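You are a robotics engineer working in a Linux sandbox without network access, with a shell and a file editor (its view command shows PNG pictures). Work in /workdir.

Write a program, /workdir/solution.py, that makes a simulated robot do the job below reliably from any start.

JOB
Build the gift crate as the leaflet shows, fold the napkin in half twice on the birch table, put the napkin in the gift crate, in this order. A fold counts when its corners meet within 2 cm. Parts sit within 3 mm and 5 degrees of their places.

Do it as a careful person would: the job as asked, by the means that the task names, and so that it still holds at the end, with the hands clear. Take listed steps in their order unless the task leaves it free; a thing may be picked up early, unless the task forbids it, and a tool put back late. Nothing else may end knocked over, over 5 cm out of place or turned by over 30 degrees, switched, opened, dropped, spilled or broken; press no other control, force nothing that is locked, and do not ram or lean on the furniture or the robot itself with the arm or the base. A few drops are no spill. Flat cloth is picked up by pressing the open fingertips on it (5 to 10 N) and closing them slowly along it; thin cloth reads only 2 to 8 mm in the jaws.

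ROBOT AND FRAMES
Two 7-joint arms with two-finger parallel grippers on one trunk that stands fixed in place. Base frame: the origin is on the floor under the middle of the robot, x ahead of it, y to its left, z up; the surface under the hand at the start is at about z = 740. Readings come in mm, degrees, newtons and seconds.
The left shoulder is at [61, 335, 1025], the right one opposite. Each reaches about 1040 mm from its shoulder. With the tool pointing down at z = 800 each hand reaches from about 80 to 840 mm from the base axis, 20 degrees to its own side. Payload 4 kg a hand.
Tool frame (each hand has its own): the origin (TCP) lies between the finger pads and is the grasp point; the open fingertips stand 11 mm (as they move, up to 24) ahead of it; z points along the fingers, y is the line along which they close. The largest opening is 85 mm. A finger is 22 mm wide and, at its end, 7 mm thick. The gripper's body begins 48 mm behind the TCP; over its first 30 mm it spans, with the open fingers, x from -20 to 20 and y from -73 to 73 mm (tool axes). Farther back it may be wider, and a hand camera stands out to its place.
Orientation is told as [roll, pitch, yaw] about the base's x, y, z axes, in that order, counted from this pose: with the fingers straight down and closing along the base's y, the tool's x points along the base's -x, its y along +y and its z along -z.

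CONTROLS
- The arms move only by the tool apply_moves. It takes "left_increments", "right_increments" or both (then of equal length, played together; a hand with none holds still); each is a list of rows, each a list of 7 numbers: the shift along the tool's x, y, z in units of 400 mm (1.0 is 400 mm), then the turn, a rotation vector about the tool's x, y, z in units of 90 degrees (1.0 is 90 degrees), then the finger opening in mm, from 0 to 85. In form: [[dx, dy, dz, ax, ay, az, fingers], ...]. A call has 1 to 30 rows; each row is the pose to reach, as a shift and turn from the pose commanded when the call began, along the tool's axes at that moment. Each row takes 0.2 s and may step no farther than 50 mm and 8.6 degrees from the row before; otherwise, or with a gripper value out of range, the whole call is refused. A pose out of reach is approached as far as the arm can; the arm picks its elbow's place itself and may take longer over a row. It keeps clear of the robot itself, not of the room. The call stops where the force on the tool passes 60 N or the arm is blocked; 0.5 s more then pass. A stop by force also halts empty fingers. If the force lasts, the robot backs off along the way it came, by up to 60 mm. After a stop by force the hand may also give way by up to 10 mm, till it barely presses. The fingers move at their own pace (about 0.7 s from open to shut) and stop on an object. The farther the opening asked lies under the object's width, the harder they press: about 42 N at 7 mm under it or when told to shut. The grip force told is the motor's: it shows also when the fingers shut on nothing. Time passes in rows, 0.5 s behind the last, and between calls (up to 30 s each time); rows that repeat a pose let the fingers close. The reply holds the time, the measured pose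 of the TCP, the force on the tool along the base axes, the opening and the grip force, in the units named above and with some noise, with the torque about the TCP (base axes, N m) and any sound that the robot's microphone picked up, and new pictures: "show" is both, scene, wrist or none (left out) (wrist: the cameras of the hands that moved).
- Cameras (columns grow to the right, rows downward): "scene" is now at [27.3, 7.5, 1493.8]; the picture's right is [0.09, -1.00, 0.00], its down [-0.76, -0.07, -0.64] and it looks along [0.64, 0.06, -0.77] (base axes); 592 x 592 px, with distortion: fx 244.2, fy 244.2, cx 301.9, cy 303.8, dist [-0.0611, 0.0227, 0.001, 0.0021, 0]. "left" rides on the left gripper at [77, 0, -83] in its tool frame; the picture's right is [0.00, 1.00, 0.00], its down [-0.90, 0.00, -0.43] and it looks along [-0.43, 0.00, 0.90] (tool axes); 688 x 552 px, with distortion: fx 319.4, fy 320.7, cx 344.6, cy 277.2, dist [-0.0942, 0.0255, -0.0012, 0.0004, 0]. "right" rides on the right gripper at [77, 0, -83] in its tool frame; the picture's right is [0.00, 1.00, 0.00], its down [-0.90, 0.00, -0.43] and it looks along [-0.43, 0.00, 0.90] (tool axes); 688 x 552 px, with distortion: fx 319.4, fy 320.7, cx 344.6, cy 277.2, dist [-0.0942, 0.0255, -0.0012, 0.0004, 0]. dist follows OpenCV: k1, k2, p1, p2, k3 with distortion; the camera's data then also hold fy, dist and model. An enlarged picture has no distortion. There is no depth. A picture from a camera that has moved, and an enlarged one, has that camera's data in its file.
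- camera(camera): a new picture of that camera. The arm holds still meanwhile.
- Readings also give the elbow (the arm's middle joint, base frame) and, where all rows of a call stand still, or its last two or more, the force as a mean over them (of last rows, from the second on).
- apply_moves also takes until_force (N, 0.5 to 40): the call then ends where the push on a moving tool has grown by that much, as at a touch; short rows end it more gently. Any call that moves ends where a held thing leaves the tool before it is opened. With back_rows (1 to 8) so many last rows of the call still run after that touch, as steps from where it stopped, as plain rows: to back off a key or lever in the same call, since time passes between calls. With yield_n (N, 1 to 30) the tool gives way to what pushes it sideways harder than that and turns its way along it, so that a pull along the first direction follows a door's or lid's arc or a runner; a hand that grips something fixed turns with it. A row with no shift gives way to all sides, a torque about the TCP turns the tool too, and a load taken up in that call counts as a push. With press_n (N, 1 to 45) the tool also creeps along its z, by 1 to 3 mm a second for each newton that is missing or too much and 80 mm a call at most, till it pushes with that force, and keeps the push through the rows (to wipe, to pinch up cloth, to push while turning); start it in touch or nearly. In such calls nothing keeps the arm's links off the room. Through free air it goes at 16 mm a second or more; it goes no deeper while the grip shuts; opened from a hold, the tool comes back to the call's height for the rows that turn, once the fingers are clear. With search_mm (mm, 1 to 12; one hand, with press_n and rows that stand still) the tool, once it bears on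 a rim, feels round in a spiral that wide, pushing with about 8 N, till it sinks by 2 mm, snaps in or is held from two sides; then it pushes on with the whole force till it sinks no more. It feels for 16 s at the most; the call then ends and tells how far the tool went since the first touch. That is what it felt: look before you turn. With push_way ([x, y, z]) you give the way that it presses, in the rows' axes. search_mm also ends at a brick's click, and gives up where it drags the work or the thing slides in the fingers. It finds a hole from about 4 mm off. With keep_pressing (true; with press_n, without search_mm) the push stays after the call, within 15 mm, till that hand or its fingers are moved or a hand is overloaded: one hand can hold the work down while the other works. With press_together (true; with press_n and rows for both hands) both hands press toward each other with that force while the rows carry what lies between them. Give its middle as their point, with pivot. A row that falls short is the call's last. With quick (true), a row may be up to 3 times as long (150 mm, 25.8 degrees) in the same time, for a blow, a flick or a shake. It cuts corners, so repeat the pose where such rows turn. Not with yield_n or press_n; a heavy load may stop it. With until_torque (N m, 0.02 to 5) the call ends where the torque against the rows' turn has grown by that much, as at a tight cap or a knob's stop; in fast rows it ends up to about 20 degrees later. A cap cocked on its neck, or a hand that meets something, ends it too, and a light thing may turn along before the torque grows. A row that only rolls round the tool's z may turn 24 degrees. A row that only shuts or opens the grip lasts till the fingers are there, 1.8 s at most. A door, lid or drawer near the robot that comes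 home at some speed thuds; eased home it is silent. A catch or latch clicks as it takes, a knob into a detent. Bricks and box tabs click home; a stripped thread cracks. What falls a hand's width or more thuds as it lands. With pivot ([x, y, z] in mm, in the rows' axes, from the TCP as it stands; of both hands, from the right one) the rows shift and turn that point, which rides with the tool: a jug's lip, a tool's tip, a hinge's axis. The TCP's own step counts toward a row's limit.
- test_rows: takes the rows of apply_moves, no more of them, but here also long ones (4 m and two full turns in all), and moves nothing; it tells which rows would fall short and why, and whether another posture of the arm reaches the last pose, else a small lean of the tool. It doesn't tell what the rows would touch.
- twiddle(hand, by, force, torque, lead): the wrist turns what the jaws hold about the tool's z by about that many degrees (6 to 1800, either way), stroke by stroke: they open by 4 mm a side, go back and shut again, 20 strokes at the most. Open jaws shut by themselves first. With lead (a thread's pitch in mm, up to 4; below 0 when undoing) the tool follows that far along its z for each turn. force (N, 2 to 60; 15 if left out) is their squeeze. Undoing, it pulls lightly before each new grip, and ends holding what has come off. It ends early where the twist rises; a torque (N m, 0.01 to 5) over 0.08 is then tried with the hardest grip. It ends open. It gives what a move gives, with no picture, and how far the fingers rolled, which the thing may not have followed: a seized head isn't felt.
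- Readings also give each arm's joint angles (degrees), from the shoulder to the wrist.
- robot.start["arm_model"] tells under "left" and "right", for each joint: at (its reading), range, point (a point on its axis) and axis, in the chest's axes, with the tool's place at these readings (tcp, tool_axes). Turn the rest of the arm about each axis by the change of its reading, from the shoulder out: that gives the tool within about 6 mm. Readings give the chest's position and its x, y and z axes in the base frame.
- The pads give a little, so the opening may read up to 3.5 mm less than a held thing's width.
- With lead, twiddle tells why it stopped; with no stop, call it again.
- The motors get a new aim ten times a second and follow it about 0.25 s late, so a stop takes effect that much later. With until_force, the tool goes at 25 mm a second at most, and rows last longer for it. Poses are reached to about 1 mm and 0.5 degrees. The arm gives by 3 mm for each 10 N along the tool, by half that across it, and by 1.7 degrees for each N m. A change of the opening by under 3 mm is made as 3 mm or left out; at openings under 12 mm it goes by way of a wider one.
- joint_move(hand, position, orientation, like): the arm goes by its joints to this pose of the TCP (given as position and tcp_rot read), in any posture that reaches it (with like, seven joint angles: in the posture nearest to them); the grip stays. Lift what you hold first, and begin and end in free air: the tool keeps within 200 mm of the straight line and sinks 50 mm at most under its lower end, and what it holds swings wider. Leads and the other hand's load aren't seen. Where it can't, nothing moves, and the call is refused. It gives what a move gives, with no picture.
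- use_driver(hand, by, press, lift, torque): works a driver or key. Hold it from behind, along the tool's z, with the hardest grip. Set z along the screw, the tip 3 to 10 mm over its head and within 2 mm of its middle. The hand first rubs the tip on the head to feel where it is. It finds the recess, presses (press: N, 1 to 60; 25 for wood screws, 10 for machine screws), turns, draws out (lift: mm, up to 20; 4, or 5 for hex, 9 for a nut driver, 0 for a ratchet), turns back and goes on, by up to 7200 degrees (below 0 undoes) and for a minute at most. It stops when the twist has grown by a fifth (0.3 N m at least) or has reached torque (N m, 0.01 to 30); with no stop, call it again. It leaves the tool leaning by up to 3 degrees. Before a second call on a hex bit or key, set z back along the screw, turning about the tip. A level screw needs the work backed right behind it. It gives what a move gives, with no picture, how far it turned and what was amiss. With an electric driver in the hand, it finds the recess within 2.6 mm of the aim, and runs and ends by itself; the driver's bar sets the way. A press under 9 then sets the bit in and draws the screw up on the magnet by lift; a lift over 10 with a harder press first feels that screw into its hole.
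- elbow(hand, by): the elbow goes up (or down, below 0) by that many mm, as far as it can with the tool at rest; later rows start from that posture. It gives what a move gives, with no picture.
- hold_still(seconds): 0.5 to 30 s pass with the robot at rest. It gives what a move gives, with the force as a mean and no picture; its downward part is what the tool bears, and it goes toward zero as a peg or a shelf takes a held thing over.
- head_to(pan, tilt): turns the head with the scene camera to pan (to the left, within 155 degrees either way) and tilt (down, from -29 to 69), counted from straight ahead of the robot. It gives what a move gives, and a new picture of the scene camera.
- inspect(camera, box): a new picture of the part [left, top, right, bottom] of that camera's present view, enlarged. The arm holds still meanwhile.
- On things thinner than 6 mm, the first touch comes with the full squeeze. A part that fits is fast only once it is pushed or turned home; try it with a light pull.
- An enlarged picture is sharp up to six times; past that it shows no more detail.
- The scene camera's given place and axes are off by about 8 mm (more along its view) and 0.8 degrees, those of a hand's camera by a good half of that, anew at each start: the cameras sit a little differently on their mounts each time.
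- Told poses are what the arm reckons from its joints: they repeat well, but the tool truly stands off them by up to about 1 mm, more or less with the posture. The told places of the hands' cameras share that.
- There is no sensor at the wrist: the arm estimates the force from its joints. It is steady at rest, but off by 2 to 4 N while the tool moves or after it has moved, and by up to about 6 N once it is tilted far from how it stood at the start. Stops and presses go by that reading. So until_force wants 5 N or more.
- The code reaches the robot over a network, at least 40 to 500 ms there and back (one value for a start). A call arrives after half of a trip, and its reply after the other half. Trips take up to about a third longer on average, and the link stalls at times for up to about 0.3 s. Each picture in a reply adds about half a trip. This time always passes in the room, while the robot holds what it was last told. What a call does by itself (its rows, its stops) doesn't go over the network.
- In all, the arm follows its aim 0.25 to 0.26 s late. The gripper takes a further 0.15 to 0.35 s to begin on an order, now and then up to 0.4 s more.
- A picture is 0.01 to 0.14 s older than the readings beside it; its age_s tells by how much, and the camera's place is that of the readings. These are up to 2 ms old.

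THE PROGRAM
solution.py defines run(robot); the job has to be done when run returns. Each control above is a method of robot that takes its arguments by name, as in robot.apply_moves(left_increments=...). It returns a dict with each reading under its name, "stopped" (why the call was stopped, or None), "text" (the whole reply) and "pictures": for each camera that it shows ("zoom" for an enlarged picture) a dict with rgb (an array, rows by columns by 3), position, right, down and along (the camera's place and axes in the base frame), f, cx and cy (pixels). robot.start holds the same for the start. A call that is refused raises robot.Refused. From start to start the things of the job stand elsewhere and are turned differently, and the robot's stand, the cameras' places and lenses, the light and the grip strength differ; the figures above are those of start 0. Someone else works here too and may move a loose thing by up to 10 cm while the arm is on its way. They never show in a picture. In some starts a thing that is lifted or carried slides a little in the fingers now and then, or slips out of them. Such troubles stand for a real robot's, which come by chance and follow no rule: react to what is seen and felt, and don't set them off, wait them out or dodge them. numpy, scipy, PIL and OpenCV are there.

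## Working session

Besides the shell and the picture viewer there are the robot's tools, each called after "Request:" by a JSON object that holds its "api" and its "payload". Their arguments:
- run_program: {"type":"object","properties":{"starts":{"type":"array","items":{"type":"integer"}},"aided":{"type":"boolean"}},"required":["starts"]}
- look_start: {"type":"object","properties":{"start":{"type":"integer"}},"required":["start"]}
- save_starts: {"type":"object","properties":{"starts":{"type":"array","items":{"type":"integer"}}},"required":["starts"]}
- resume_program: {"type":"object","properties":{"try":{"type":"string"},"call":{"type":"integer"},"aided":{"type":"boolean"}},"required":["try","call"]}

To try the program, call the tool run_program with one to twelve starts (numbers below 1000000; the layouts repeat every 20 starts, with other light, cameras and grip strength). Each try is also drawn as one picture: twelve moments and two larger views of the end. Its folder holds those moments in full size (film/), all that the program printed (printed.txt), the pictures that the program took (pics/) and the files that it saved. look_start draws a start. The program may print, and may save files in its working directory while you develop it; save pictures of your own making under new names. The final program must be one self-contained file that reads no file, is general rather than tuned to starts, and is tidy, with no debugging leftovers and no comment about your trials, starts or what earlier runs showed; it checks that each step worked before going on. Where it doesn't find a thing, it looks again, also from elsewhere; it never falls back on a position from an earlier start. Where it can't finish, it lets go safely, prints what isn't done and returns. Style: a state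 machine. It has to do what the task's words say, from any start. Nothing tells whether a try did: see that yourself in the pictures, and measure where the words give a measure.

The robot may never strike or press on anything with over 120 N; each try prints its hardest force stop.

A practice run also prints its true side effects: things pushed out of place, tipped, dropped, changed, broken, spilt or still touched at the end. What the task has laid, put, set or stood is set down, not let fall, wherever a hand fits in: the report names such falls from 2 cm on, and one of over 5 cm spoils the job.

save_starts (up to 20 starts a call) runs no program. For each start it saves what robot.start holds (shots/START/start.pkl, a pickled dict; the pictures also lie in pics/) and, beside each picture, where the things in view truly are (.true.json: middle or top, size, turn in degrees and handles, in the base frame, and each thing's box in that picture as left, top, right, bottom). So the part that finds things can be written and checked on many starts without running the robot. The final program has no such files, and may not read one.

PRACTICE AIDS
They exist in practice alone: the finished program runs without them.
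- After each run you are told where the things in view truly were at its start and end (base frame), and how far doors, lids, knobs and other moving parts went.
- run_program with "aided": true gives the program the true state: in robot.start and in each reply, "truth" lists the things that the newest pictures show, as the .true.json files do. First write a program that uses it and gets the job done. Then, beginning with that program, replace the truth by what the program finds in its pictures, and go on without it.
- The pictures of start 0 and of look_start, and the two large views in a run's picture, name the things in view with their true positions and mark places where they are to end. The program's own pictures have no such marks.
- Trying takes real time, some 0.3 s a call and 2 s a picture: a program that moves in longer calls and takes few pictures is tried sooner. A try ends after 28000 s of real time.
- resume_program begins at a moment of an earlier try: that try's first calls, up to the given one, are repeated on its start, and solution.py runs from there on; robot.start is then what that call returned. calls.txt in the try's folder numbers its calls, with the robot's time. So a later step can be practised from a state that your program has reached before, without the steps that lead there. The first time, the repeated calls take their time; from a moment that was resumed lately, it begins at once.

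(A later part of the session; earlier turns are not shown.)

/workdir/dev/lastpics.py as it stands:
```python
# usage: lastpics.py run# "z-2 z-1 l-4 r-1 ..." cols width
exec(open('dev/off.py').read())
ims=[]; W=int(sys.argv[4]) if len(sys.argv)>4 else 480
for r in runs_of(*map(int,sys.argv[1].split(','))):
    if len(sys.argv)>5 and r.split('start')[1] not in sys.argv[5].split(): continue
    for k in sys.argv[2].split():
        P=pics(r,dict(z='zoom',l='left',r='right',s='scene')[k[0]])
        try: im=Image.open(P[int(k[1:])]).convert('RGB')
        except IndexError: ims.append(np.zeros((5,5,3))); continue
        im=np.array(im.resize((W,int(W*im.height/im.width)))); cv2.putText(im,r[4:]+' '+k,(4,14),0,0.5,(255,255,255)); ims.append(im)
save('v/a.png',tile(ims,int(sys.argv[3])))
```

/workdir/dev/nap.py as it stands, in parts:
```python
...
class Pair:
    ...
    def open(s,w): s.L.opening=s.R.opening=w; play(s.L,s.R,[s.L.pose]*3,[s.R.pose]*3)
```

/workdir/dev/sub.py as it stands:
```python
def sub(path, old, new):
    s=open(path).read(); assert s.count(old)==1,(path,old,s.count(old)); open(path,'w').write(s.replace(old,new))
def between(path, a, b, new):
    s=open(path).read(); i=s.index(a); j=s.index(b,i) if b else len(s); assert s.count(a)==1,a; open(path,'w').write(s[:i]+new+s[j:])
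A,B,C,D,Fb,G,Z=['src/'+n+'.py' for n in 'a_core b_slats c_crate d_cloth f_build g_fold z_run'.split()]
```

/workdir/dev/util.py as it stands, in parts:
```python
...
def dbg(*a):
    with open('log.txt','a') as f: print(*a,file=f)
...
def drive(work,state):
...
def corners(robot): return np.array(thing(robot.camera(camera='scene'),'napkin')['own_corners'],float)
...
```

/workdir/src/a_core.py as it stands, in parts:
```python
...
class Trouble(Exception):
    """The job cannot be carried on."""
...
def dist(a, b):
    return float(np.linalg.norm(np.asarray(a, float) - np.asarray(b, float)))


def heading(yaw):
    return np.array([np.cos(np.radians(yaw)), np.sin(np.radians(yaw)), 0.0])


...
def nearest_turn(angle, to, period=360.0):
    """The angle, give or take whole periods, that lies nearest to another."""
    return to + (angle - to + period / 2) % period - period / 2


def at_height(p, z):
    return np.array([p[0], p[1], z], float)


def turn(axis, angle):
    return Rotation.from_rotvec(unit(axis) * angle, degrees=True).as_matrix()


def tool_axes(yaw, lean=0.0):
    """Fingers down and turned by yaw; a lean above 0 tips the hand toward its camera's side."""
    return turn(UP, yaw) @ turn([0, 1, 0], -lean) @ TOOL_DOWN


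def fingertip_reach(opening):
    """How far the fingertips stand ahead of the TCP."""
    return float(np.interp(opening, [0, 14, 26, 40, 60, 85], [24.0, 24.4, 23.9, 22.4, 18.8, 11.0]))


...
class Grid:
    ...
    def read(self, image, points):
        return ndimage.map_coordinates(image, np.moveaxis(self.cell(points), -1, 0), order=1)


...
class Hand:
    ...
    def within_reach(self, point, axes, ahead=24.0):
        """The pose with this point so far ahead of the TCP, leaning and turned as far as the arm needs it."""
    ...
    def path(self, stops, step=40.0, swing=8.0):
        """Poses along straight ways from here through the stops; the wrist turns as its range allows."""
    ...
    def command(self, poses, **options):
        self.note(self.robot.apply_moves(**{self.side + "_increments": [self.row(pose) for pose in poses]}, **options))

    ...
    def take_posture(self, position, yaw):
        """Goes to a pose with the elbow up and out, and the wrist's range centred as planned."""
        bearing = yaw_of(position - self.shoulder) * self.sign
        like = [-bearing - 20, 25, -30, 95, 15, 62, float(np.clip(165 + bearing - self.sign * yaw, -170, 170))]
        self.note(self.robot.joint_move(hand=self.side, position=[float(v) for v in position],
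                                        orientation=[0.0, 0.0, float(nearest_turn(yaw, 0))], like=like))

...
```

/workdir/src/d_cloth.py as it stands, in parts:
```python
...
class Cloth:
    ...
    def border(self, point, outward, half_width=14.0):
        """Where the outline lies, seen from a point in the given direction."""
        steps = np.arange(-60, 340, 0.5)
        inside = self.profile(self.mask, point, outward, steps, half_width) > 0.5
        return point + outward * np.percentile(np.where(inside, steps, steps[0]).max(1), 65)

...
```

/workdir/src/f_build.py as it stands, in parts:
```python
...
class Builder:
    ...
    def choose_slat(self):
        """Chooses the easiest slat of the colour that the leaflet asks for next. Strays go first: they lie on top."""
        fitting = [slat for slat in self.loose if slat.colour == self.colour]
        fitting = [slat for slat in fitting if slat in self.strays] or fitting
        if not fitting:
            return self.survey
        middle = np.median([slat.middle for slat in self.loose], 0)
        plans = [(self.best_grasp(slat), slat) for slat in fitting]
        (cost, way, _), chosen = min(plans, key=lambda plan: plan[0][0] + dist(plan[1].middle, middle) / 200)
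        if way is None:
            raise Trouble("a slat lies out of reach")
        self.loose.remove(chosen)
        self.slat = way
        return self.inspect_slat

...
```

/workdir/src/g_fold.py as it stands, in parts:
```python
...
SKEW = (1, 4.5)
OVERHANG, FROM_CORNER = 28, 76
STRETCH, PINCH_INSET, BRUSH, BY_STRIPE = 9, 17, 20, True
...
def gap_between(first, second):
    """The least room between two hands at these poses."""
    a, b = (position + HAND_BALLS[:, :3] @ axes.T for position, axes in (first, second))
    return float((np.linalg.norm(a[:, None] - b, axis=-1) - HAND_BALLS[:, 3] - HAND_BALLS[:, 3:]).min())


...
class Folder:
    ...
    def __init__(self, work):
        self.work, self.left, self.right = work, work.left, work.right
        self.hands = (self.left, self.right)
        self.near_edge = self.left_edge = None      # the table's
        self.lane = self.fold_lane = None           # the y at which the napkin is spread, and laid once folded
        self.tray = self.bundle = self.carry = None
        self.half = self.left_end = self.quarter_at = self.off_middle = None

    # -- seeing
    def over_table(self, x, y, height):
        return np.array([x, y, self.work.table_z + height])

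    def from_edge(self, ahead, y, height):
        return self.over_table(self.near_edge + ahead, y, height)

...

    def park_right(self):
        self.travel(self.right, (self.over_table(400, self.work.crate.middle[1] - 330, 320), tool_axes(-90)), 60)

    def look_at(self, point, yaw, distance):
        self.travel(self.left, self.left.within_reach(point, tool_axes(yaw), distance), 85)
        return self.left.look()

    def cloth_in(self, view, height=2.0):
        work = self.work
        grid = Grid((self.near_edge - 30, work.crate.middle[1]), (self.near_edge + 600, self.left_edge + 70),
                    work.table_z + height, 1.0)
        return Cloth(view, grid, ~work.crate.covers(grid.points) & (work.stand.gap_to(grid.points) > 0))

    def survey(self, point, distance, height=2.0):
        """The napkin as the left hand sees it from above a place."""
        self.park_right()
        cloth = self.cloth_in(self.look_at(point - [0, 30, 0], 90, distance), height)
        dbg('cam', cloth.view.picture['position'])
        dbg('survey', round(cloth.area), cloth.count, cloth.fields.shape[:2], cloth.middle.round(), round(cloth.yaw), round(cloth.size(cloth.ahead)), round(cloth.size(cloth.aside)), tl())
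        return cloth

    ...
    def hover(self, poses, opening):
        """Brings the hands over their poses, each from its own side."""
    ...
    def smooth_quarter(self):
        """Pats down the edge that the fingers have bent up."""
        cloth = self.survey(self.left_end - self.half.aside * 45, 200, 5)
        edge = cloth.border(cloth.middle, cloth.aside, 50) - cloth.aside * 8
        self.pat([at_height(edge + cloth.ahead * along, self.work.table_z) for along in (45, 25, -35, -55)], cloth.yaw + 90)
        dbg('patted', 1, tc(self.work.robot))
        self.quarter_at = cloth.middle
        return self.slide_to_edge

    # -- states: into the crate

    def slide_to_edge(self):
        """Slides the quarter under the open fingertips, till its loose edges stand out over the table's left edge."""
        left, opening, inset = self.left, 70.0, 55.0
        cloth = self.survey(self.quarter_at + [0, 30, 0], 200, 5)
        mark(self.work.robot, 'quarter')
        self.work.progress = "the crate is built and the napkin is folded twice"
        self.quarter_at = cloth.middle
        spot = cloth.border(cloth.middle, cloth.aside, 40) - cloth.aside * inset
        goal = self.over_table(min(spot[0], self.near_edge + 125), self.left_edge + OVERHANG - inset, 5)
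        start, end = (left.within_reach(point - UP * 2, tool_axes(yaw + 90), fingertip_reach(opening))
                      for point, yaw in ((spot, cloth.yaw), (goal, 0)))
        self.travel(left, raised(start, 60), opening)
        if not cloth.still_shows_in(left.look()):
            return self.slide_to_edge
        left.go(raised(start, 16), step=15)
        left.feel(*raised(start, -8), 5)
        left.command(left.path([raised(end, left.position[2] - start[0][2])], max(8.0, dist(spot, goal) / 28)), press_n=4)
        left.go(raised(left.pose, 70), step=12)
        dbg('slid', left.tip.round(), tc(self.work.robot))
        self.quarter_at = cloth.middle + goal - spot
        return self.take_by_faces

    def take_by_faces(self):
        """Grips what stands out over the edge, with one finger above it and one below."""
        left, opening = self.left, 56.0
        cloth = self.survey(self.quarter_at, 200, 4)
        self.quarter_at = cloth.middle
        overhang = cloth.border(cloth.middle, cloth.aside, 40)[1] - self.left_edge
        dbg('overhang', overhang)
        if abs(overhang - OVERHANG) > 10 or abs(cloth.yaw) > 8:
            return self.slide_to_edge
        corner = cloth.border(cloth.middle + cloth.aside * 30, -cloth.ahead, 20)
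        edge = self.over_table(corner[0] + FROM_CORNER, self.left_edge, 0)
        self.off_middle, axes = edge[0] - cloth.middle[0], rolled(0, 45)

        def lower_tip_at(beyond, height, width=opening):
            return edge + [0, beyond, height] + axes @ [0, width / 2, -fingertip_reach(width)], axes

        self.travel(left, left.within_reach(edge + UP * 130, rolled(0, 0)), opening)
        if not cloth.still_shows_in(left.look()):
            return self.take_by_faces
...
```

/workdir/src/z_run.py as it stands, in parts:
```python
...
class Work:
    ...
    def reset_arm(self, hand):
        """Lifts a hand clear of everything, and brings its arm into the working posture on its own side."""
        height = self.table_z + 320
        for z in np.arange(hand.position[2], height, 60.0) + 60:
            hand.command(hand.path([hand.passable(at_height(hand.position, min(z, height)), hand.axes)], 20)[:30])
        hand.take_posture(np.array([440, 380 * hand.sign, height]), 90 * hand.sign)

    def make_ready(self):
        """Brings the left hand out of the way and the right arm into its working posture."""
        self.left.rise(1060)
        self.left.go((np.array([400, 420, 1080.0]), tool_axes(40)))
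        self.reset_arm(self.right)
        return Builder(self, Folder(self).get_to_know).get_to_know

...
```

View /workdir/v/a.png

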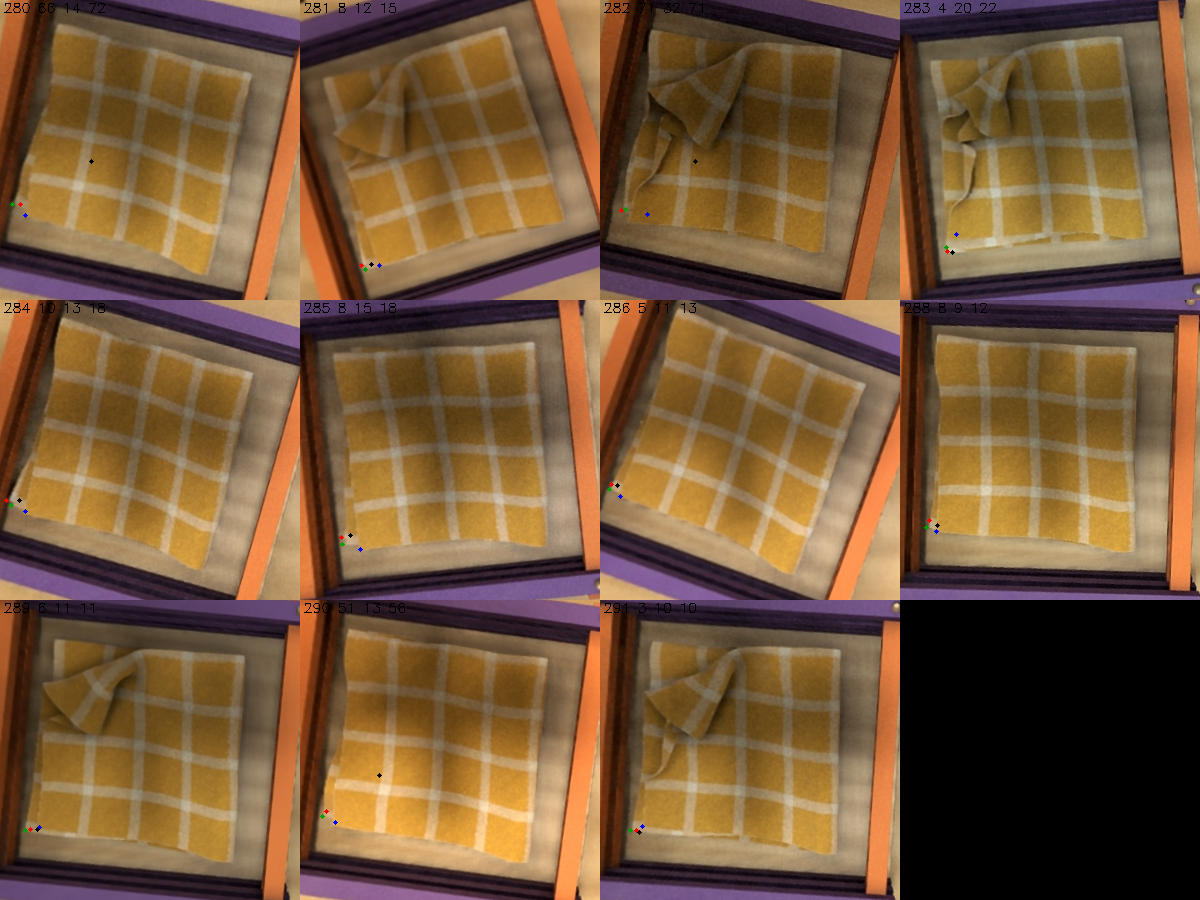

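```bash
cd /workdir && ls runs | tail -90 | tr '\n' ' '; python3 dev/uv.py 113,122,130 QUARTER hang down | grep -v half | cut -c1-70 | head -150
```

```text
111_start195 111_start197 111_start198 111_start199 112_start200 112_start201 112_start202 112_start203 112_start206 112_start207 112_start210 112_start211 112_start212 112_start213 112_start217 112_start219 113_start220 113_start221 113_start222 113_start223 113_start224 113_start225 113_start226 113_start227 113_start228 113_start229 113_start230 113_start231 114_start228 115_start228 116_start228 117_start228 118_start228 119_start228 120_start228 121_start228 122_start232 122_start233 122_start234 122_start235 122_start236 122_start237 122_start238 122_start239 122_start240 122_start241 122_start242 122_start243 123_start245 123_start246 123_start252 123_start260 124_start245 124_start246 124_start247 124_start248 124_start249 124_start260 125_start260 126_start260 127_start228 128_start228 129_start228 130_start228 131_start261 131_start262 131_start263 131_start264 131_start265 131_start266 131_start267 131_start268 131_start269 131_start270 131_start271 131_start272 132_start228 133_start228 134_start280 134_start281 134_start282 134_start283 134_start284 134_start285 134_start286 134_start287 134_start288 134_start289 134_start290 134_start291 start220 VAR 0 {Q_BACK: 65}
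   INTERRUPTED stopped in row 1 (right hand): the held thing left the 
   INTERRUPTED the arm fell short t=348.2 right p=[ 746.6 -383.2  977.
   INTERRUPTED the arm fell short t=349.5 right p=[ 744.9 -383.8  983.
   INTERRUPTED the arm fell short t=350.9 right p=[ 743.8 -383.6  988.
   INTERRUPTED the arm fell short t=352.2 right p=[ 742.3 -383.6  995.
   INTERRUPTED the arm fell short t=353.5 right p=[ 741.4 -383.6  999.
   INTERRUPTED the arm fell short t=354.7 right p=[ 741.1 -383.6 1003.
   INTERRUPTED the arm fell short t=356.0 right p=[ 739.9 -383.5 1008.
   INTERRUPTED the arm fell short t=357.3 right p=[ 738.8 -383.6 1012.
   TROUBLE recover keeps failing
start221 VAR 1 {Q_BACK: 48}
   QUA 2,-3,0 | 8,8,0 | -3,3,15  =19
   pat 2,-3,0 | 8,9,0 | -2,6,7  =13
   plo 8.1 2,-2,0 | 6,10,0 | -2,3,8  =13
   plo undone 2,-3,0 | 5,9,0 | -2,2,7  =12
   plo 3.7 1,-2,0 | 5,8,0 | -2,-3,7  =15
   han 8,-2,16 | 15,25,14 | 11,32,28  =44
   dow -4,-11,0 | 2,-11,1 | -8,-5,6  =12
   IN -1,-11,1 | 4,-11,1 | -6,-6,6  =12
   END -1,-11,1 | 4,-11,1 | -6,-6,6  =12
start222 VAR 2 {Q_BACK: 65}
   QUA -10,4,-1 | 9,-7,5 | -7,9,5  =23
   pat -10,4,-1 | 8,-9,5 | -9,9,1  =25
   plo 5.0 -10,4,-1 | 7,-7,5 | -10,10,1  =24
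   han -1,1,13 | 24,19,32 | 13,19,23  =44
   dow -14,-9,-2 | -30,-29,2 | -15,-19,-1  =41
   IN -14,-9,-2 | -30,-29,2 | -15,-19,-1  =41
   END -14,-9,-2 | -30,-29,2 | -15,-19,-1  =41
start223 VAR 3 {Q_BACK: 48}
   INTERRUPTED stopped in row 3 (right hand): the held thing left the 
   INTERRUPTED stopped in row 6 (right hand): the held thing left the 
   QUA 7,-1,2 | 9,9,2 | -3,4,16  =19
   pat 7,-1,1 | 8,10,0 | -2,8,7  =14
   plo 6.5 8,-1,1 | 7,11,0 | -2,7,8  =15
   plo undone 7,-1,1 | 6,10,0 | -2,7,7  =13
   plo 3.9 7,0,1 | 5,11,0 | 1,0,7  =14
   han 14,16,2 | 11,42,0 | 2,44,10  =45
   dow 7,-15,1 | 9,-10,2 | 2,0,5  =17
   IN 7,-15,1 | 9,-10,1 | 2,0,5  =17
   END 7,-15,1 | 9,-10,1 | 2,0,5  =17
start224 VAR 4 {Q_BACK: 65}
   QUA 4,1,2 | 3,11,2 | -8,9,15  =19
   pat 5,1,1 | 3,12,0 | -5,11,7  =15
   plo 3.6 5,0,1 | 3,12,0 | -4,3,8  =14
   han 11,-4,15 | 5,33,3 | 3,32,14  =39
   dow -2,-10,1 | 11,-2,0 | 5,3,8  =16
   IN -2,-10,1 | 12,-2,0 | 5,3,8  =17
   END -2,-10,1 | 12,-2,0 | 5,3,8  =17
start225 VAR 5 {Q_BACK: 48}
   QUA 4,-2,1 | 6,10,2 | -9,5,14  =20
   pat 4,-2,0 | 6,10,-1 | -7,7,6  =15
   plo 2.8 3,-2,0 | 4,10,-1 | -7,2,7  =16
   han 10,3,19 | 7,19,22 | 0,29,34  =45
   dow -25,-25,-2 | -23,-15,-2 | -24,-1,4  =36
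   IN -25,-25,-2 | -23,-16,-2 | -22,-1,4  =36
   END -25,-25,-2 | -23,-16,-2 | -22,-1,4  =36
start226 VAR 6 {Q_BACK: 65}
   INTERRUPTED stopped in row 9 (right hand): the held thing left the 
   int ['stopped in row 9 (right hand): the held thing left the tool; 
   int ['stopped in row 9 (right hand): the held thing left the tool; 
   TROUBLE stopped
start227 VAR 7 {Q_BACK: 48}
   QUA 1,-5,1 | 8,6,1 | -4,-1,17  =21
   pat 1,-4,0 | 7,7,0 | -1,2,7  =13
   plo 7.6 2,-5,0 | 6,7,0 | -2,1,8  =13
   plo undone 1,-5,1 | 5,7,0 | -2,1,7  =13
   plo 5.7 1,-5,1 | 5,7,0 | -2,-1,8  =13
   han 9,5,10 | -1,34,5 | -4,35,19  =40
   dow -8,-16,0 | -8,-19,4 | -18,-13,6  =23
   IN -9,-15,0 | -8,-18,4 | -17,-12,6  =22
   END -9,-15,0 | -8,-18,4 | -17,-12,6  =22
start228 VAR 8 {Q_BACK: 65}
   QUA 1,2,1 | 9,9,0 | 0,7,14  =17
   pat 2,2,1 | 9,10,1 | 1,9,5  =13
   plo 4.0 2,1,1 | 10,9,1 | 3,4,5  =13
   han 20,5,27 | 25,44,16 | 20,51,23  =59
   dow -17,-20,0 | -4,-13,0 | -6,-8,4  =26
   IN -17,-20,0 | -4,-13,0 | -5,-9,3  =26
   END -17,-20,0 | -4,-13,0 | -5,-9,3  =26
start229 VAR 9 {Q_BACK: 48}
   QUA 6,2,1 | 7,11,1 | -3,6,15  =18
   pat 6,1,1 | 6,11,1 | -2,8,5  =13
   plo 3.6 6,2,1 | 5,13,1 | -4,11,5  =14
   han 7,0,1 | 0,25,-13 | -5,37,-1  =39
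   dow 1,-11,1 | 19,-1,0 | 14,3,6  =21
   IN 2,-11,1 | 19,0,0 | 15,4,6  =20
   END 2,-11,1 | 19,0,0 | 15,4,6  =20
start230 VAR 10 {Q_BACK: 65}
   QUA 4,0,1 | 5,8,1 | -6,4,14  =17
   pat 5,0,1 | 6,8,1 | -3,5,6  =11
   plo 6.8 4,-1,1 | 4,9,1 | -4,-1,6  =14
   plo undone 5,0,1 | 4,8,1 | -3,-1,6  =12
   plo 6.8 4,-1,1 | 3,8,1 | -4,-2,6  =13
   plo undone 4,0,1 | 4,5,2 | -2,-4,6  =12
   plo 11.2 5,-1,1 | 5,4,2 | -1,-5,7  =12
   plo undone 4,-1,1 | 4,4,2 | -1,-5,6  =11
   plo 10.8 4,0,1 | 4,5,2 | -2,-6,7  =13
   plo undone 5,0,1 | 5,4,2 | -1,-5,6  =12
   plo 10.8 4,0,1 | 5,3,2 | -2,-7,6  =13
   plo undone 5,0,1 | 5,2,2 | 2,-12,6  =15
   plo 4.0 5,0,1 | 5,1,2 | 2,-13,7  =15
   han 13,12,13 | 0,39,17 | -6,32,28  =43
   dow -15,-20,-1 | -17,-17,0 | -22,-2,5  =25
   IN -15,-20,-1 | -17,-17,0 | -22,-4,5  =25
   END -15,-20,-1 | -17,-17,0 | -22,-4,5  =25
start231 VAR 11 {Q_BACK: 48}
   QUA 1,-5,1 | 3,-3,4 | -10,-8,13  =18
   pat 2,-5,1 | 4,-3,2 | -7,-7,7  =13
   plo 9.9 1,-5,1 | 3,-3,2 | -7,-9,8  =14
   plo undone 2,-4,1 | 4,-2,2 | -2,-11,7  =13
   plo 9.9 2,-4,1 | 4,-3,2 | -2,-12,7  =14
   plo undone 2,-4,1 | 4,-3,2 | -1,-12,7  =14
   plo 9.9 2,-4,1 | 4,-3,2 | -1,-12,7  =14
   plo undone 3,-4,1 | 6,-4,2 | 7,-20,8  =23
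   plo 4.7 3,-4,1 | 6,-5,2 | 9,-26,8  =29
   han 36,26,7 | 38,34,14 | 37,36,42  =67
   dow -7,-67,-13 | -17,-67,-9 | -43,-63,-9  =77
   IN -7,-67,-12 | -16,-67,-8 | -42,-64,-7  =77
   END -7,-67,-12 | -16,-67,-8 | -42,-64,-7  =77
start232 VAR 12 {QUARTER_INSET: 43, Q_BACK: 76}
   INTERRUPTED the arm fell short t=292.5 right p=[ 731.6 -472.6  977.
   INTERRUPTED the arm fell short t=293.7 right p=[ 730.5 -472.5  984.
   INTERRUPTED the arm fell short t=295.0 right p=[ 729.8 -472.2  989.
   INTERRUPTED the arm fell short t=296.1 right p=[ 728.7 -472.1  994.
   INTERRUPTED the arm fell short t=297.2 right p=[ 727.9 -472.   999.
   INTERRUPTED the arm fell short t=298.3 right p=[ 726.6 -471.8 1003.
   INTERRUPTED the arm fell short t=299.5 right p=[ 726.2 -471.7 1008.
   INTERRUPTED the arm fell short t=300.6 right p=[ 724.9 -471.2 1012.
   INTERRUPTED the arm fell short t=301.6 right p=[ 724.4 -471.1 1016.
   TROUBLE recover keeps failing
start233 VAR 13 {QUARTER_INSET: 34, Q_BACK: 76}
   QUA -1,0,1 | 7,0,3 | -3,-4,17  =18
   pat -1,0,1 | 7,1,2 | -1,-1,7  =10
   plo 4.0 -1,1,1 | 7,2,2 | -1,-1,7  =10
   han -10,10,9 | 13,12,4 | 16,15,17  =28
   dow -11,15,-2 | 3,4,1 | -5,4,6  =18
   IN -10,15,-2 | 4,4,1 | -4,4,6  =18
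   END -10,15,-2 | 4,4,1 | -4,4,6  =18
start234 VAR 14 {QUARTER_INSET: 43, Q_BACK: 92}
   INTERRUPTED stopped in row 5 (right hand): the held thing left the 
   TROUBLE choose_slat keeps failing
start235 VAR 15 {QUARTER_INSET: 43, Q_BACK: 76}
   QUA 3,-2,1 | 7,5,1 | -2,1,15  =17
   pat 3,-3,0 | 7,5,0 | -1,2,7  =11
   plo 8.3 3,-2,0 | 7,5,0 | -5,3,7  =14
   han 2,4,6 | 18,7,5 | 23,3,21  =31
   dow 1,3,2 | 1,3,3 | -18,6,7  =20
   IN 0,3,2 | 0,3,3 | -18,6,6  =20
   END 0,3,2 | 0,3,3 | -18,6,6  =20
```

```bash
cd /workdir && for s in 287 291 283; do echo $s; grep -E '^(down|seat|INTERR|set down)' runs/134_start$s/log.txt | sed -E 's/.*(^[a-zA-Z]+).* right p=(\[[^]]*\]) rot=(\[[^]]*\]).* q=(\[[^]]*\]).*/\1 \2 \3 \4/' | cut -c1-110; done; python3 - <<'F'
import pickle
s=pickle.load(open('/workdir/shots/0/start.pkl','rb'))
print(s['arm_model']['right']['range'])
F
grep -B6 -A8 INTERRUPTED runs/134_start291/log.txt | cut -c1-330; cat dev/ik.py
```

```text
287
down [ 388.9 -451.4  772.4] [-0.2, 0.3, -89.9] [-30, 35, -12, 124, 18, 23, 93]
seat [ 518.2 -170.5  774.6] [0.0, -0.2, -100.3] [10, 45, -14, 98, 15, 40, 47]
down [ 424.5 -454.1  772.5] [0.0, 0.2, -90.1] [-25, 37, -8, 118, 10, 26, 99]
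seat [ 313.8 -133.2  775.6] [0.2, 0.1, -100.5] [33, 32, -6, 130, 10, 19, 31]
down [ 460.6 -450.6  772. ] [-0.2, -0.1, -89.8] [-18, 39, -1, 111, 2, 30, 105]
seat [448.5 -70.2 783.8] [0.0, 0.0, 169.5] [47, 42, 21, 102, -22, 40, -25]
down [ 495.3 -452.2  772.6] [-0.1, 0.8, -89.8] [-11, 41, 8, 105, -10, 35, 116]
seat [ 411.7 -275.2  786.1] [-0.4, 0.3, 169.5] [30, 34, 30, 124, -36, 30, 17]
down [ 353.8 -450.6  774.6] [0.0, 0.2, -90.0] [-14, 32, 12, 131, -21, 19, 134]
seat [ 518.7 -170.1  797. ] [-0.1, 0.0, -100.5] [30, 42, 18, 98, -17, 43, 75]
down [ 322.3 -423.7  771.6] [0.1, -0.3, -89.0] [-8, 30, 16, 138, -32, 14, 144]
seat [ 313.8 -132.7  794.6] [-0.1, -3.3, -100.4] [61, 32, 28, 127, -25, 30, 67]
down [ 538.6 -512.   772.2] [0.0, 0.0, -86.6] [-4, 48, 28, 93, -29, 46, 138]
seat [448.2 -70.6 801.9] [-0.1, 0.0, 169.3] [68, 51, 58, 102, -52, 58, 1]
down [ 692.9 -475.9  763.3] [-0.1, -0.3, -75.7] [-2, 64, 29, 57, -28, 65, 132]
seat [ 412.5 -275.8  801.9] [-0.1, -0.2, 169.2] [48, 41, 58, 124, -52, 45, 34]
down [ 282.6 -488.6  773.4] [0.1, 0.3, 90.0] [10, 46, 66, 140, -71, 44, 23]
seat [ 519.  -170.   812.3] [-0.2, -0.1, -100.5] [44, 45, 41, 97, -36, 52, 91]
down [ 247.2 -454.1  773.6] [0.0, 11.7, -90.1] [97, -40, 134, 142, 51, 25, 83]
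INTERRUPTED [422.7  23.7 850.5] [0.2, 11.3, -90.3] [175, -69, 93, 101, 71, 72, -5]
INTERRUPTED [ 423.9   24.2 1058.8] [0.2, 11.4, -90.4] [176, -48, 89, 80, 46, 87, 11]
INTERRUPTED [ 423.9   24.2 1058.8] [0.2, 11.4, -90.4] [176, -48, 89, 80, 46, 87, 11]
INTERRUPTED [ 423.9   24.2 1058.8] [0.2, 11.4, -90.4] [176, -48, 89, 80, 46, 87, 11]
INTERRUPTED [ 423.9   24.2 1058.8] [0.2, 11.4, -90.4] [176, -48, 89, 80, 46, 87, 11]
INTERRUPTED [ 423.9   24.2 1058.8] [0.2, 11.4, -90.4] [176, -48, 89, 80, 46, 87, 11]
INTERRUPTED [ 423.9   24.2 1058.8] [0.2, 11.4, -90.4] [176, -48, 89, 80, 46, 87, 11]
INTERRUPTED [ 423.9   24.2 1058.8] [0.2, 11.4, -90.4] [176, -48, 89, 80, 46, 87, 11]
INTERRUPTED [ 423.9   24.2 1058.8] [0.2, 11.4, -90.4] [176, -48, 89, 80, 46, 87, 11]
291
down [ 440.1 -451.6  773.9] [-0.1, 0.2, -89.9] [-28, 38, -15, 115, 18, 29, 91]
seat [ 558.6 -177.2  776.9] [-0.4, 0.1, -93.6] [7, 48, -16, 89, 17, 45, 56]
down [ 475.5 -453.8  774.2] [0.3, -0.4, -90.4] [-24, 40, -11, 109, 14, 32, 93]
seat [ 350.7 -164.   778.3] [0.0, -0.9, -93.7] [22, 33, -10, 126, 17, 22, 39]
down [ 510.2 -449.5  773.8] [-0.1, 0.1, -90.2] [-22, 43, -11, 102, 12, 37, 94]
seat [478.5 -86.4 786.3] [0.2, 0.0, 176.5] [37, 42, 11, 98, -12, 41, -24]
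down [ 544.9 -451.8  774. ] [0.0, 0.3, -90.0] [-16, 45, -2, 95, 2, 40, 103]
seat [ 464.8 -294.2  785.7] [-0.1, 0.0, 176.4] [18, 37, 19, 114, -22, 33, 12]
down [ 403.4 -449.9  774. ] [0.2, 0.1, -89.9] [-26, 35, -10, 122, 13, 24, 97]
seat [ 558.6 -176.8  796.5] [0.0, -1.1, -93.6] [11, 46, -10, 89, 11, 47, 60]
down [ 333.1 -451.1  772.6] [-0.3, -0.6, -90.0] [-24, 31, -1, 134, 5, 15, 108]
seat [ 351.2 -164.   793.5] [0.0, -0.4, -93.6] [27, 30, -4, 126, 5, 24, 51]
down [ 580.3 -453.7  773.5] [-0.4, -0.2, -89.9] [-14, 48, -1, 87, 1, 45, 103]
seat [477.7 -86.7 803.4] [-0.1, -0.1, 176.3] [44, 42, 22, 98, -21, 45, -16]
down [ 698.3 -454.9  767.1] [-0.1, 0.3, -62.7] [-12, 62, -1, 55, 1, 63, 128]
seat [ 465.8 -294.1  805.2] [-0.1, 0.1, 176.1] [24, 35, 27, 114, -26, 37, 16]
down [ 364.8 -498.7  773.5] [0.2, 0.0, -91.2] [-22, 34, 9, 125, -14, 22, 132]
seat [ 558.1 -178.7  812.7] [0.1, -0.1, -93.4] [24, 43, 11, 89, -10, 48, 78]
down [ 290.5 -425.6  774. ] [0.0, 0.3, 86.4] [134, -31, 155, 144, 60, 15, -128]
seat [ 350.9 -164.8  813.1] [0.2, 0.1, -93.7] [158, -60, 98, 128, 69, 67, -13]
INTERRUPTED [341.8 -39.9 911.7] [0.0, 0.4, -89.9] [175, -52, 93, 108, 54, 76, -8]
down 3.2 T[[387, -112, 776], [388, -111, 784], [391, -123, 783], [388, -109, 772]] d03=5 d12=12 all=18
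283
down [ 426.4 -404.4  772.6] [-0.1, 0.1, -90.3] [-22, 37, -14, 120, 20, 26, 82]
seat [ 493.1 -106.3  775.6] [0.1, 0.2, -84.7] [15, 45, -19, 97, 20, 41, 51]
down [ 390.9 -403.4  773.2] [0.1, 0.2, -90.5] [-20, 34, -10, 126, 14, 21, 88]
seat [ 287.3 -126.3  776.2] [-0.1, 0.1, -84.6] [33, 31, -11, 132, 18, 18, 35]
down [ 462.4 -401.   773.2] [-0.1, -0.1, -90.1] [-14, 38, -6, 113, 8, 29, 92]
seat [399.  -29.  785.2] [-0.1, 0.0, -174.4] [49, 40, 11, 105, -12, 37, -25]
down [ 497.6 -402.8  772.9] [0.0, -0.1, -90.2] [-15, 41, -8, 106, 10, 34, 91]
seat [ 419.4 -235.7  786.2] [-0.2, -0.2, -174.6] [21, 33, 9, 120, -12, 28, 2]
down [ 320.1 -405.2  772.8] [0.1, 0.3, -90.5] [-15, 30, 2, 139, -6, 12, 112]
seat [ 493.8 -106.3  793.7] [0.1, 0.1, -84.4] [27, 42, 0, 97, 0, 41, 69]
down [ 356.1 -400.9  773.1] [-0.1, 0.0, -90.0] [-9, 31, 7, 133, -12, 16, 116]
seat [ 287.1 -125.8  795.6] [0.1, -0.9, -84.6] [47, 27, 6, 132, -6, 22, 59]
down [ 533.2 -404.7  773.5] [-0.1, 0.1, -90.2] [-1, 43, 13, 100, -15, 39, 112]
seat [401.  -29.1 804.1] [-0.2, -2.6, -174.7] [63, 42, 36, 102, -34, 49, -5]
down [ 679.8 -433.7  764.9] [-0.1, 0.5, -70.5] [-3, 60, 15, 63, -15, 60, 128]
seat [ 419.3 -235.5  803.1] [0.1, 0.1, -174.6] [43, 36, 40, 121, -38, 37, 29]
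down [ 284.7 -439.6  772.5] [0.0, -0.5, 89.9] [14, 40, 59, 144, -72, 36, 16]
seat [ 494.1 -104.7  811.2] [0.0, -0.4, -84.6] [44, 42, 26, 96, -23, 47, 88]
down [ 248.6 -441.8  774.4] [-0.1, -11.8, 89.8] [0, 45, 63, 143, -66, 51, 29]
set [366.2  91.1 766.7] [-0.3, -11.9, -179.9] [76, 62, 53, 83, -55, 74, -11]
down [361.3  90.7 765.5] [0.1, 0.0, 179.7] [85, 59, 56, 92, -55, 60, -12]
seat [ 286.6 -124.5  812.4] [-0.2, 0.0, -84.5] [69, 27, 36, 132, -33, 30, 89]
down 3.2 T[[312, -59, 770], [316, -61, 779], [332, -100, 781], [311, -59, 764]] d03=6 d12=42 all=49
[[-175.0, 175.0], [-126.0, 126.0], [-175.0, 175.0], [2.0, 145.0], [-175.0, 175.0], [-117.0, 117.0], [-175.0, 175.0]]
still 0 0
snatch 1.9
- spread_near
cam [ 433.9  177.4 1151.7]
survey 60227 28 (6, 6) [434. 297. 742.] -2 292 218 T[[373, 384, 741], [287, 164, 741], [567, 217, 765], [601, 393, 753]] d03=228 d12=286 all=389
hands gap 47.41310848261247
INTERRUPTED the arm fell short t=455.1 right p=[341.8 -39.9 911.7] rot=[0.0, 0.4, -89.9] F=[-0.1, 0.8, -0.5] w=0.0 q=[175, -52, 93, 108, 54, 76, -8] stop=None
- recover
t=451.0 left p=[367.1 444.7 852.1] rot=[0.0, -0.4, 150.3] F=[-1.2, -1.3, -1.7] w=0.0 q=[-23, 21, -3, 124, 2, 36, 48] stop=None
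t=455.1 right p=[341.8 -39.9 911.7] rot=[0.0, 0.4, -89.9] F=[-0.1, 0.8, -0.5] w=0.0 q=[175, -52, 93, 108, 54, 76, -8] stop=None
int []
int ['right hand out of reach, approached as far as the arm can: row 14 (row 14: joint 1 at its end (1 is at the shoulder); short by 39.0 mm and 0.0 degrees)']
- take_stock
cam [ 494.4  176.3 1192. ]
survey 59550 17 (5, 4) [432. 296. 742.] -1 289 218 T[[373, 384, 741], [287, 164, 741], [567, 217, 765], [601, 393, 753]] d03=228 d12=286 all=389
exec(open('dev/off.py').read())
S=pickle.load(open('shots/0/start.pkl','rb')); M=S['arm_model']['left']; chest=np.array(S['chest position'])
at=np.array(M['at'],float); rng=np.array(M['range'],float); P=np.array(M['point'],float); AX=np.array(M['axis'],float)
def fk(q):
    R=np.eye(3); t=np.zeros(3); pts=[]
    for k in range(7):
        r=turn(AX[k],q[k]-at[k]); pts.append(R@P[k]+t+chest); t=R@(P[k]-r@P[k])+t; R=R@r
    return R@np.array(M['tcp'])+t+chest, R@np.array(M['tool_axes']).T, pts
def ik(pos,axes,q0):
    def e(q):
        p,a,_=fk(q); return np.r_[p-pos,300*Rotation.from_matrix(a.T@axes).as_rotvec(),0.002*(q-q0)]
    r=optimize.least_squares(e,np.clip(q0,rng[:,0]+1,rng[:,1]-1),bounds=(rng[:,0],rng[:,1])); return r.x,np.linalg.norm(r.fun[:6])
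if __name__=='__main__':
    print(rng.tolist()); print(fk(at)[:2])
    for edge in (535,685):
      for x in (300,420):
        for yaw in (180,0):
            q=np.array([-40,25,-30,95,15,62,30. if yaw else 170]); out=[]
            for lean in range(0,91,10):
                ax=turn([1,0,0],-lean)@tool_axes(yaw); q,err=ik(np.array([x,edge+5,742.])-24*ax[:,2],ax,q)
                if lean in(40,60,70,80): out.append(f'{lean}:{q.round().astype(int).tolist()} e{err:.0f}')
            print(edge,x,yaw,*out)
```

```bash
cd /workdir && python3 - <<'F'
exec(open('dev/sub.py').read())
sub(G,'''"""Slides the quarter under the open fingertips, till its loose edges stand out over the table's left edge."""''',
 '''"""Slides and turns the quarter under the open fingertips, till its open side stands out over the left edge."""''')
sub(G,"""        spot = cloth.border(cloth.middle, cloth.aside, 40) - cloth.aside * inset
""","""        facing = nearest_turn(cloth.yaw, self.open_side, 90)
        spot = cloth.border(cloth.middle, heading(facing), 40) - heading(facing) * inset
""")
sub(G,"self.over_table(min(spot[0], self.near_edge + 125), self.left_edge + OVERHANG - inset, 5)","self.from_edge(125, self.left_edge + OVERHANG - inset, 5)")
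sub(G,"""tool_axes(yaw + 90), fingertip_reach(opening))
                      for point, yaw in ((spot, cloth.yaw), (goal, 0)))""","""tool_axes(yaw), fingertip_reach(opening))
                      for point, yaw in ((spot, facing), (goal, 90)))""")
sub(G,"max(8.0, dist(spot, goal) / 28)), press_n=4)","max(8.0, dist(spot, goal) / 28), 5), press_n=4)")
sub(G,"        self.quarter_at = cloth.middle + goal - spot\n","        self.quarter_at, self.open_side = goal - [0, 20, 0], 90\n")
sub(G,"""        self.quarter_at = cloth.middle
        return self.slide_to_edge

    # -- states: into""","""        self.quarter_at, self.open_side = cloth.middle, 180
        return self.slide_to_edge

    # -- states: into""")
sub(G,"self.quarter_at = self.off_middle = None","self.quarter_at = self.off_middle = None\n        self.open_side = 180                        # the yaw toward which the quarter shows four loose edges")
sub(G,"""        corner = cloth.border(cloth.middle + cloth.aside * 30, -cloth.ahead, 20)
        edge = self.over_table(corner[0] + FROM_CORNER, self.left_edge, 0)""","""        corner = cloth.border(cloth.middle + cloth.aside * 30, cloth.ahead, 20)
        edge = self.over_table(corner[0] - FROM_CORNER, self.left_edge, 0)""")
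sub(G,"OVERHANG, FROM_CORNER = 28, 76","OVERHANG, FROM_CORNER = 28, 55")
between(Z,"        hand.take_posture(np.array([440, 380 * hand.sign, height]), 90 * hand.sign)","    def make_ready",'''        home = np.array([440, 380 * hand.sign, height])
        try:
            hand.take_posture(home, 90 * hand.sign)
        except self.robot.Refused:
            hand.command(hand.path([(home, hand.axes)], 40)[:30])
            hand.take_posture(home, 90 * hand.sign)

    def keep_posture(self, hand):
        """An elbow creeps inward from move to move; this brings it out again before the arm gets stuck."""
        if hand.joints[2] > 8:
            self.reset_arm(hand)

''')
sub(Fb,"""        fitting = [slat for slat in self.loose if slat.colour == self.colour]
""","""        self.work.keep_posture(self.hand)
        fitting = [slat for slat in self.loose if slat.colour == self.colour]
""")
sub(G,"""    def park_right(self):
""","""    def park_right(self):
        self.work.keep_posture(self.right)
""")
sub(G,"""        self.park_right()
        cloth = self.cloth_in(self.look_at(point""","""        self.park_right()
        self.work.keep_posture(self.left)
        cloth = self.cloth_in(self.look_at(point""")
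F
cat dev/lib38.py | head -30; cat > dev/e67.py <<'F'
@resumed
def run(w,f,robot):
    globals().update(V); dbg('VAR',V)
    C=corners(robot); f.quarter_at=at_height(C.mean(0)+[75,-75,0],740); f.fold_lane=240
    drive(w,f.slide_to_edge)
F
bash dev/rs e67 113_start228 "V=dict(FROM_CORNER=55)"
```

```text
def layout(robot):
    c=thing(robot.start,'gift crate') or thing(robot.camera(camera='scene'),'gift crate')
    return min(LAYOUTS,key=lambda s:dist(LAYOUTS[s]['crate'][0][:2],c['centre'][:2]))
def quick(robot,fresh=True):
    w=Work(robot); w.built=0; L,R=w.left,w.right
    if fresh:
        L.rise(1060); L.go((np.array([400, 420, 1080.0]), tool_axes(40)))
        R.rise(1060); R.take_posture(np.array([450, -380, 1060.0]), -90)
    w.layout=layout(robot) if fresh else int(LAY); S=LAYOUTS[w.layout]; w.crate=Crate(*S['crate']); w.stand=Stand(*S['stand']); f=Folder(w)
    f.near_edge,f.left_edge=S['edges']; f.tray=Tray(*S['tray']); crate_end=w.crate.pegs()[:,1].max()+20; f.lane=max(crate_end+215,min(f.left_edge-285,335))
    if fresh: L.take_posture(f.over_table(430,300,320),90)
    return w,f
def scratch(body,fresh=True):
    def run(robot):
        w,f=quick(robot,fresh)
        try: body(w,f,robot)
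        except (Interrupted,Trouble) as e:
            dbg('int',e); [dbg('int',st(h),h.reply[h.side+'_elbow']) for h in f.hands]
            for h in f.hands: dbg('int',[l for l in h.reply['text'].split('\n') if 'row' in l])
            for h in f.hands: h.look()
    return run
def snatch2(f,at,turned,opening,height,to):
    left=f.left; robot=f.work.robot
    ahead, aside = heading(f.tray.yaw), heading(f.tray.yaw + 90)
    crest = f.tray.middle + ahead * at[0] + aside * at[1]
    axes = tool_axes(f.tray.yaw + turned)
    pose = left.within_reach(at_height(crest, f.work.table_z + height),axes)
    f.travel(left, raised(pose, 70), opening); left.go(pose, step=12); left.opening = 0.0
    left.note(robot.apply_moves(left_increments=[[0.0] * 6 + [float(w)] for w in (*range(opening-8,15,-8), 0, 0, 0)]))
    dbg('snatch',at,left.width,left.tip.round(),tc(robot))
```

Request:
{"api": "resume_program", "payload": {"try": "113_start228", "call": 501, "aided": true}}

```text
start 228: the program ran to its end; ended at 791 s after 43 calls; force stops 0; side effects: none; picture: runs/135_start228/film.png
truly, at the start (base frame, mm): gift crate middle [404.0, -46.0, 770.0], turned -92.0 degrees; purple slat middle [237.0, -272.0, 752.0], turned 94.0 degrees; purple slat middle [284.0, -320.0, 752.0], turned -90.0 degrees; orange slat middle [461.0, -318.0, 752.0], turned -90.0 degrees; orange slat middle [497.0, -320.0, 752.0], turned -90.0 degrees; purple slat middle [319.0, -322.0, 752.0], turned -90.0 degrees; purple slat middle [355.0, -318.0, 752.0], turned -90.0 degrees; orange slat middle [532.0, -322.0, 752.0], turned -90.0 degrees; orange slat middle [707.0, -320.0, 744.0], turned -62.0 degrees; purple slat middle [390.0, -320.0, 752.0], turned -90.0 degrees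; purple slat middle [426.0, -322.0, 752.0], turned -90.0 degrees; napkin middle [657.0, 411.0, 759.0], its own corners [[565.0, 490.0, 745.0], [593.0, 310.0, 756.0], [746.0, 329.0, 745.0], [724.0, 509.0, 745.0]], 30% lying open; birch table top [498.0, 100.0, 740.0], turned -90.0 degrees; gift crate top [404.0, -46.0, 751.0], turned -92.0 degrees; crate leaflet middle [666.0, 60.0, 873.0], turned -91.0 degrees; slat board middle [408.0, -320.0, 744.0], turned -90.0 degrees
truly, at the end (base frame, mm): gift crate middle [405.0, -46.0, 770.0], turned -93.0 degrees; purple slat middle [301.0, -41.0, 791.0], turned 87.0 degrees; purple slat middle [508.0, -51.0, 791.0], turned -93.0 degrees; orange slat middle [410.0, 58.0, 764.0], turned 177.0 degrees; orange slat middle [401.0, -150.0, 764.0], turned 177.0 degrees; purple slat middle [509.0, -50.0, 773.0], turned -92.0 degrees; purple slat middle [301.0, -41.0, 773.0], turned -93.0 degrees; orange slat middle [409.0, 59.0, 782.0], turned 177.0 degrees; orange slat middle [400.0, -149.0, 782.0], turned 177.0 degrees; purple slat middle [509.0, -51.0, 755.0], turned -93.0 degrees; purple slat middle [300.0, -40.0, 755.0], turned -93.0 degrees; napkin middle [412.0, -36.0, 757.0], its own corners [[484.0, 40.0, 753.0], [492.0, 40.0, 754.0], [483.0, 39.0, 759.0], [480.0, 38.0, 752.0]], 25% lying open; birch table top [498.0, 100.0, 740.0], turned -90.0 degrees; gift crate top [405.0, -46.0, 751.0], turned -93.0 degrees; crate leaflet middle [666.0, 60.0, 873.0], turned -91.0 degrees; slat board middle [408.0, -320.0, 744.0], turned -90.0 degrees
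```

```bash
cd /workdir && cut -c1-200 runs/135_start228/log.txt | tail -28; rm -f v/a.png; ls runs/135_start228/pics | grep png | tr '\n' ' '; python3 dev/lastpics.py 135 "l-4 l-3 l-1" 3 500
```

```text
mount L [-4.58  2.36 -7.14 -0.28 -0.11 -0.17]
cast [ 0.13 -0.19]
edges 203.0 689.6136135416605 335.0
tray [658.89 409.67 755.49] 9.0
VAR {'FROM_CORNER': 55}
- slide_to_edge
cam [ 393.9  300.3 1022. ]
survey 22927 16 (4, 4) [392. 382. 745.] 3 152 148 T[[322, 451, 742], [314, 458, 742], [315, 450, 746], [324, 449, 741]] d03=3 d12=9 all=13
MARK quarter 727.5
still 0 0
slid [326. 662. 811.] T[[399, 708, 732], [406, 714, 728], [398, 716, 733], [397, 707, 732]] d03=2 d12=10 all=12
- take_by_faces
cam [ 329.1  536.1 1027.5]
survey 22037 14 (4, 4) [321. 636. 744.] -1 150 149 T[[399, 708, 732], [406, 714, 728], [398, 716, 733], [397, 707, 732]] d03=2 d12=10 all=12
overhang 19.802477245399928
still 0 8
faces 2.8 [0.35 3.93 5.32] [-1.4, 0.3, 8.8] T[[399, 709, 753], [405, 717, 758], [398, 714, 764], [395, 709, 749]] d03=6 d12=10 all=16
- lay_in_crate
hang 2.8 T[[400, 598, 947], [403, 576, 956], [394, 575, 957], [395, 600, 945]] d03=6 d12=9 all=28
refind [-3.33 -1.65  0.  ] 0.0 0.8853736365282977
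hang 2.8 T[[477, -149, 963], [481, -167, 972], [470, -173, 972], [473, -146, 961]] d03=5 d12=13 all=29
down 2.8 T[[483, 24, 774], [490, 26, 782], [483, 19, 786], [477, 28, 769]] d03=9 d12=11 all=20
IN T[[484, 40, 753], [492, 40, 754], [483, 39, 759], [480, 38, 752]] d03=5 d12=10 all=12 [404. -46. 751.] -2.0
- check_crate
cam [ 405.2 -122.3 1034.5]
END T[[484, 40, 753], [492, 40, 754], [483, 39, 759], [480, 38, 752]] d03=5 d12=10 all=12
in crate 21623.0 16 142.7 150.7
== the napkin lies in the crate 745.4
555_scene.png 556_scene.png 561_left.png 565_left.png 570_scene.png 573_left.png 575_left.png 581_scene.png 584_scene.png 587_left.png 589_scene.png 592_scene.png 595_scene.png 597_left.png 
```

View /workdir/v/a.png

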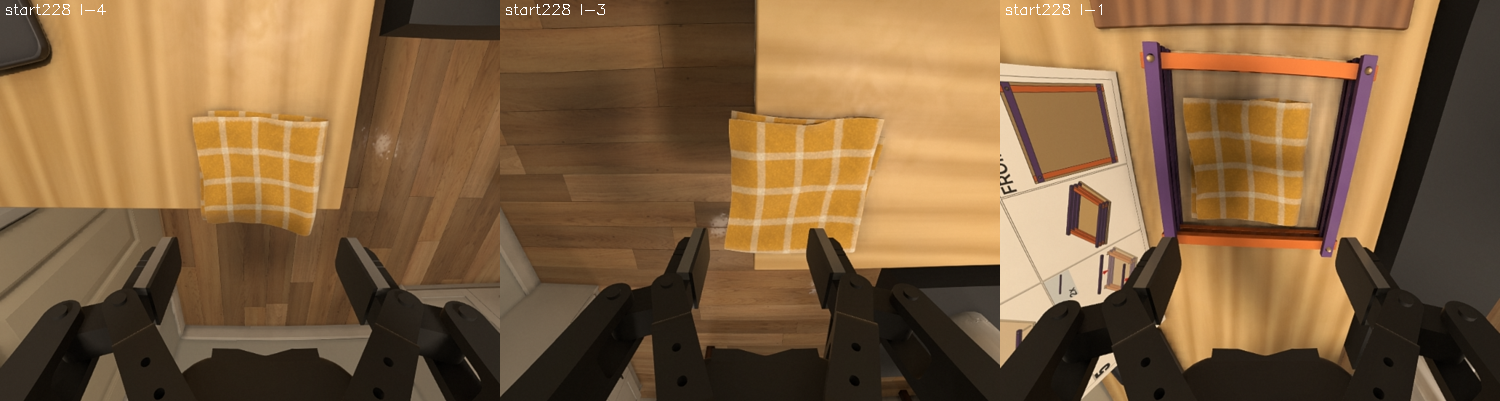

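```bash
cd /workdir && python3 - <<'F'
exec(open('dev/sub.py').read())
between(G,"        axes = [tool_axes(150), tool_axes(-90)]\n","        self.hover(starts, 0)",'''        def poses_at(points, lean):
            return [hand.within_reach(at_height(point, self.work.table_z), turn(heading(0), -hand.sign * lean) @ tool_axes(yaw))
                    for hand, point, yaw in zip(self.hands, points, (150, -90))]

        leans = [lean for lean in (0, 12, 24, 36) if gap_between(*poses_at(starts, lean)) > 0]
        if not leans:
            raise Trouble("the napkin's corners lie too close together")
        starts, ends = poses_at(starts, leans[0]), poses_at(ends, 0)
''')
F
bash dev/full "ORDER=list(range(20)); VARS=[dict(FROM_CORNER=56),dict(FROM_CORNER=47)]"
```

```text
(no output)
```

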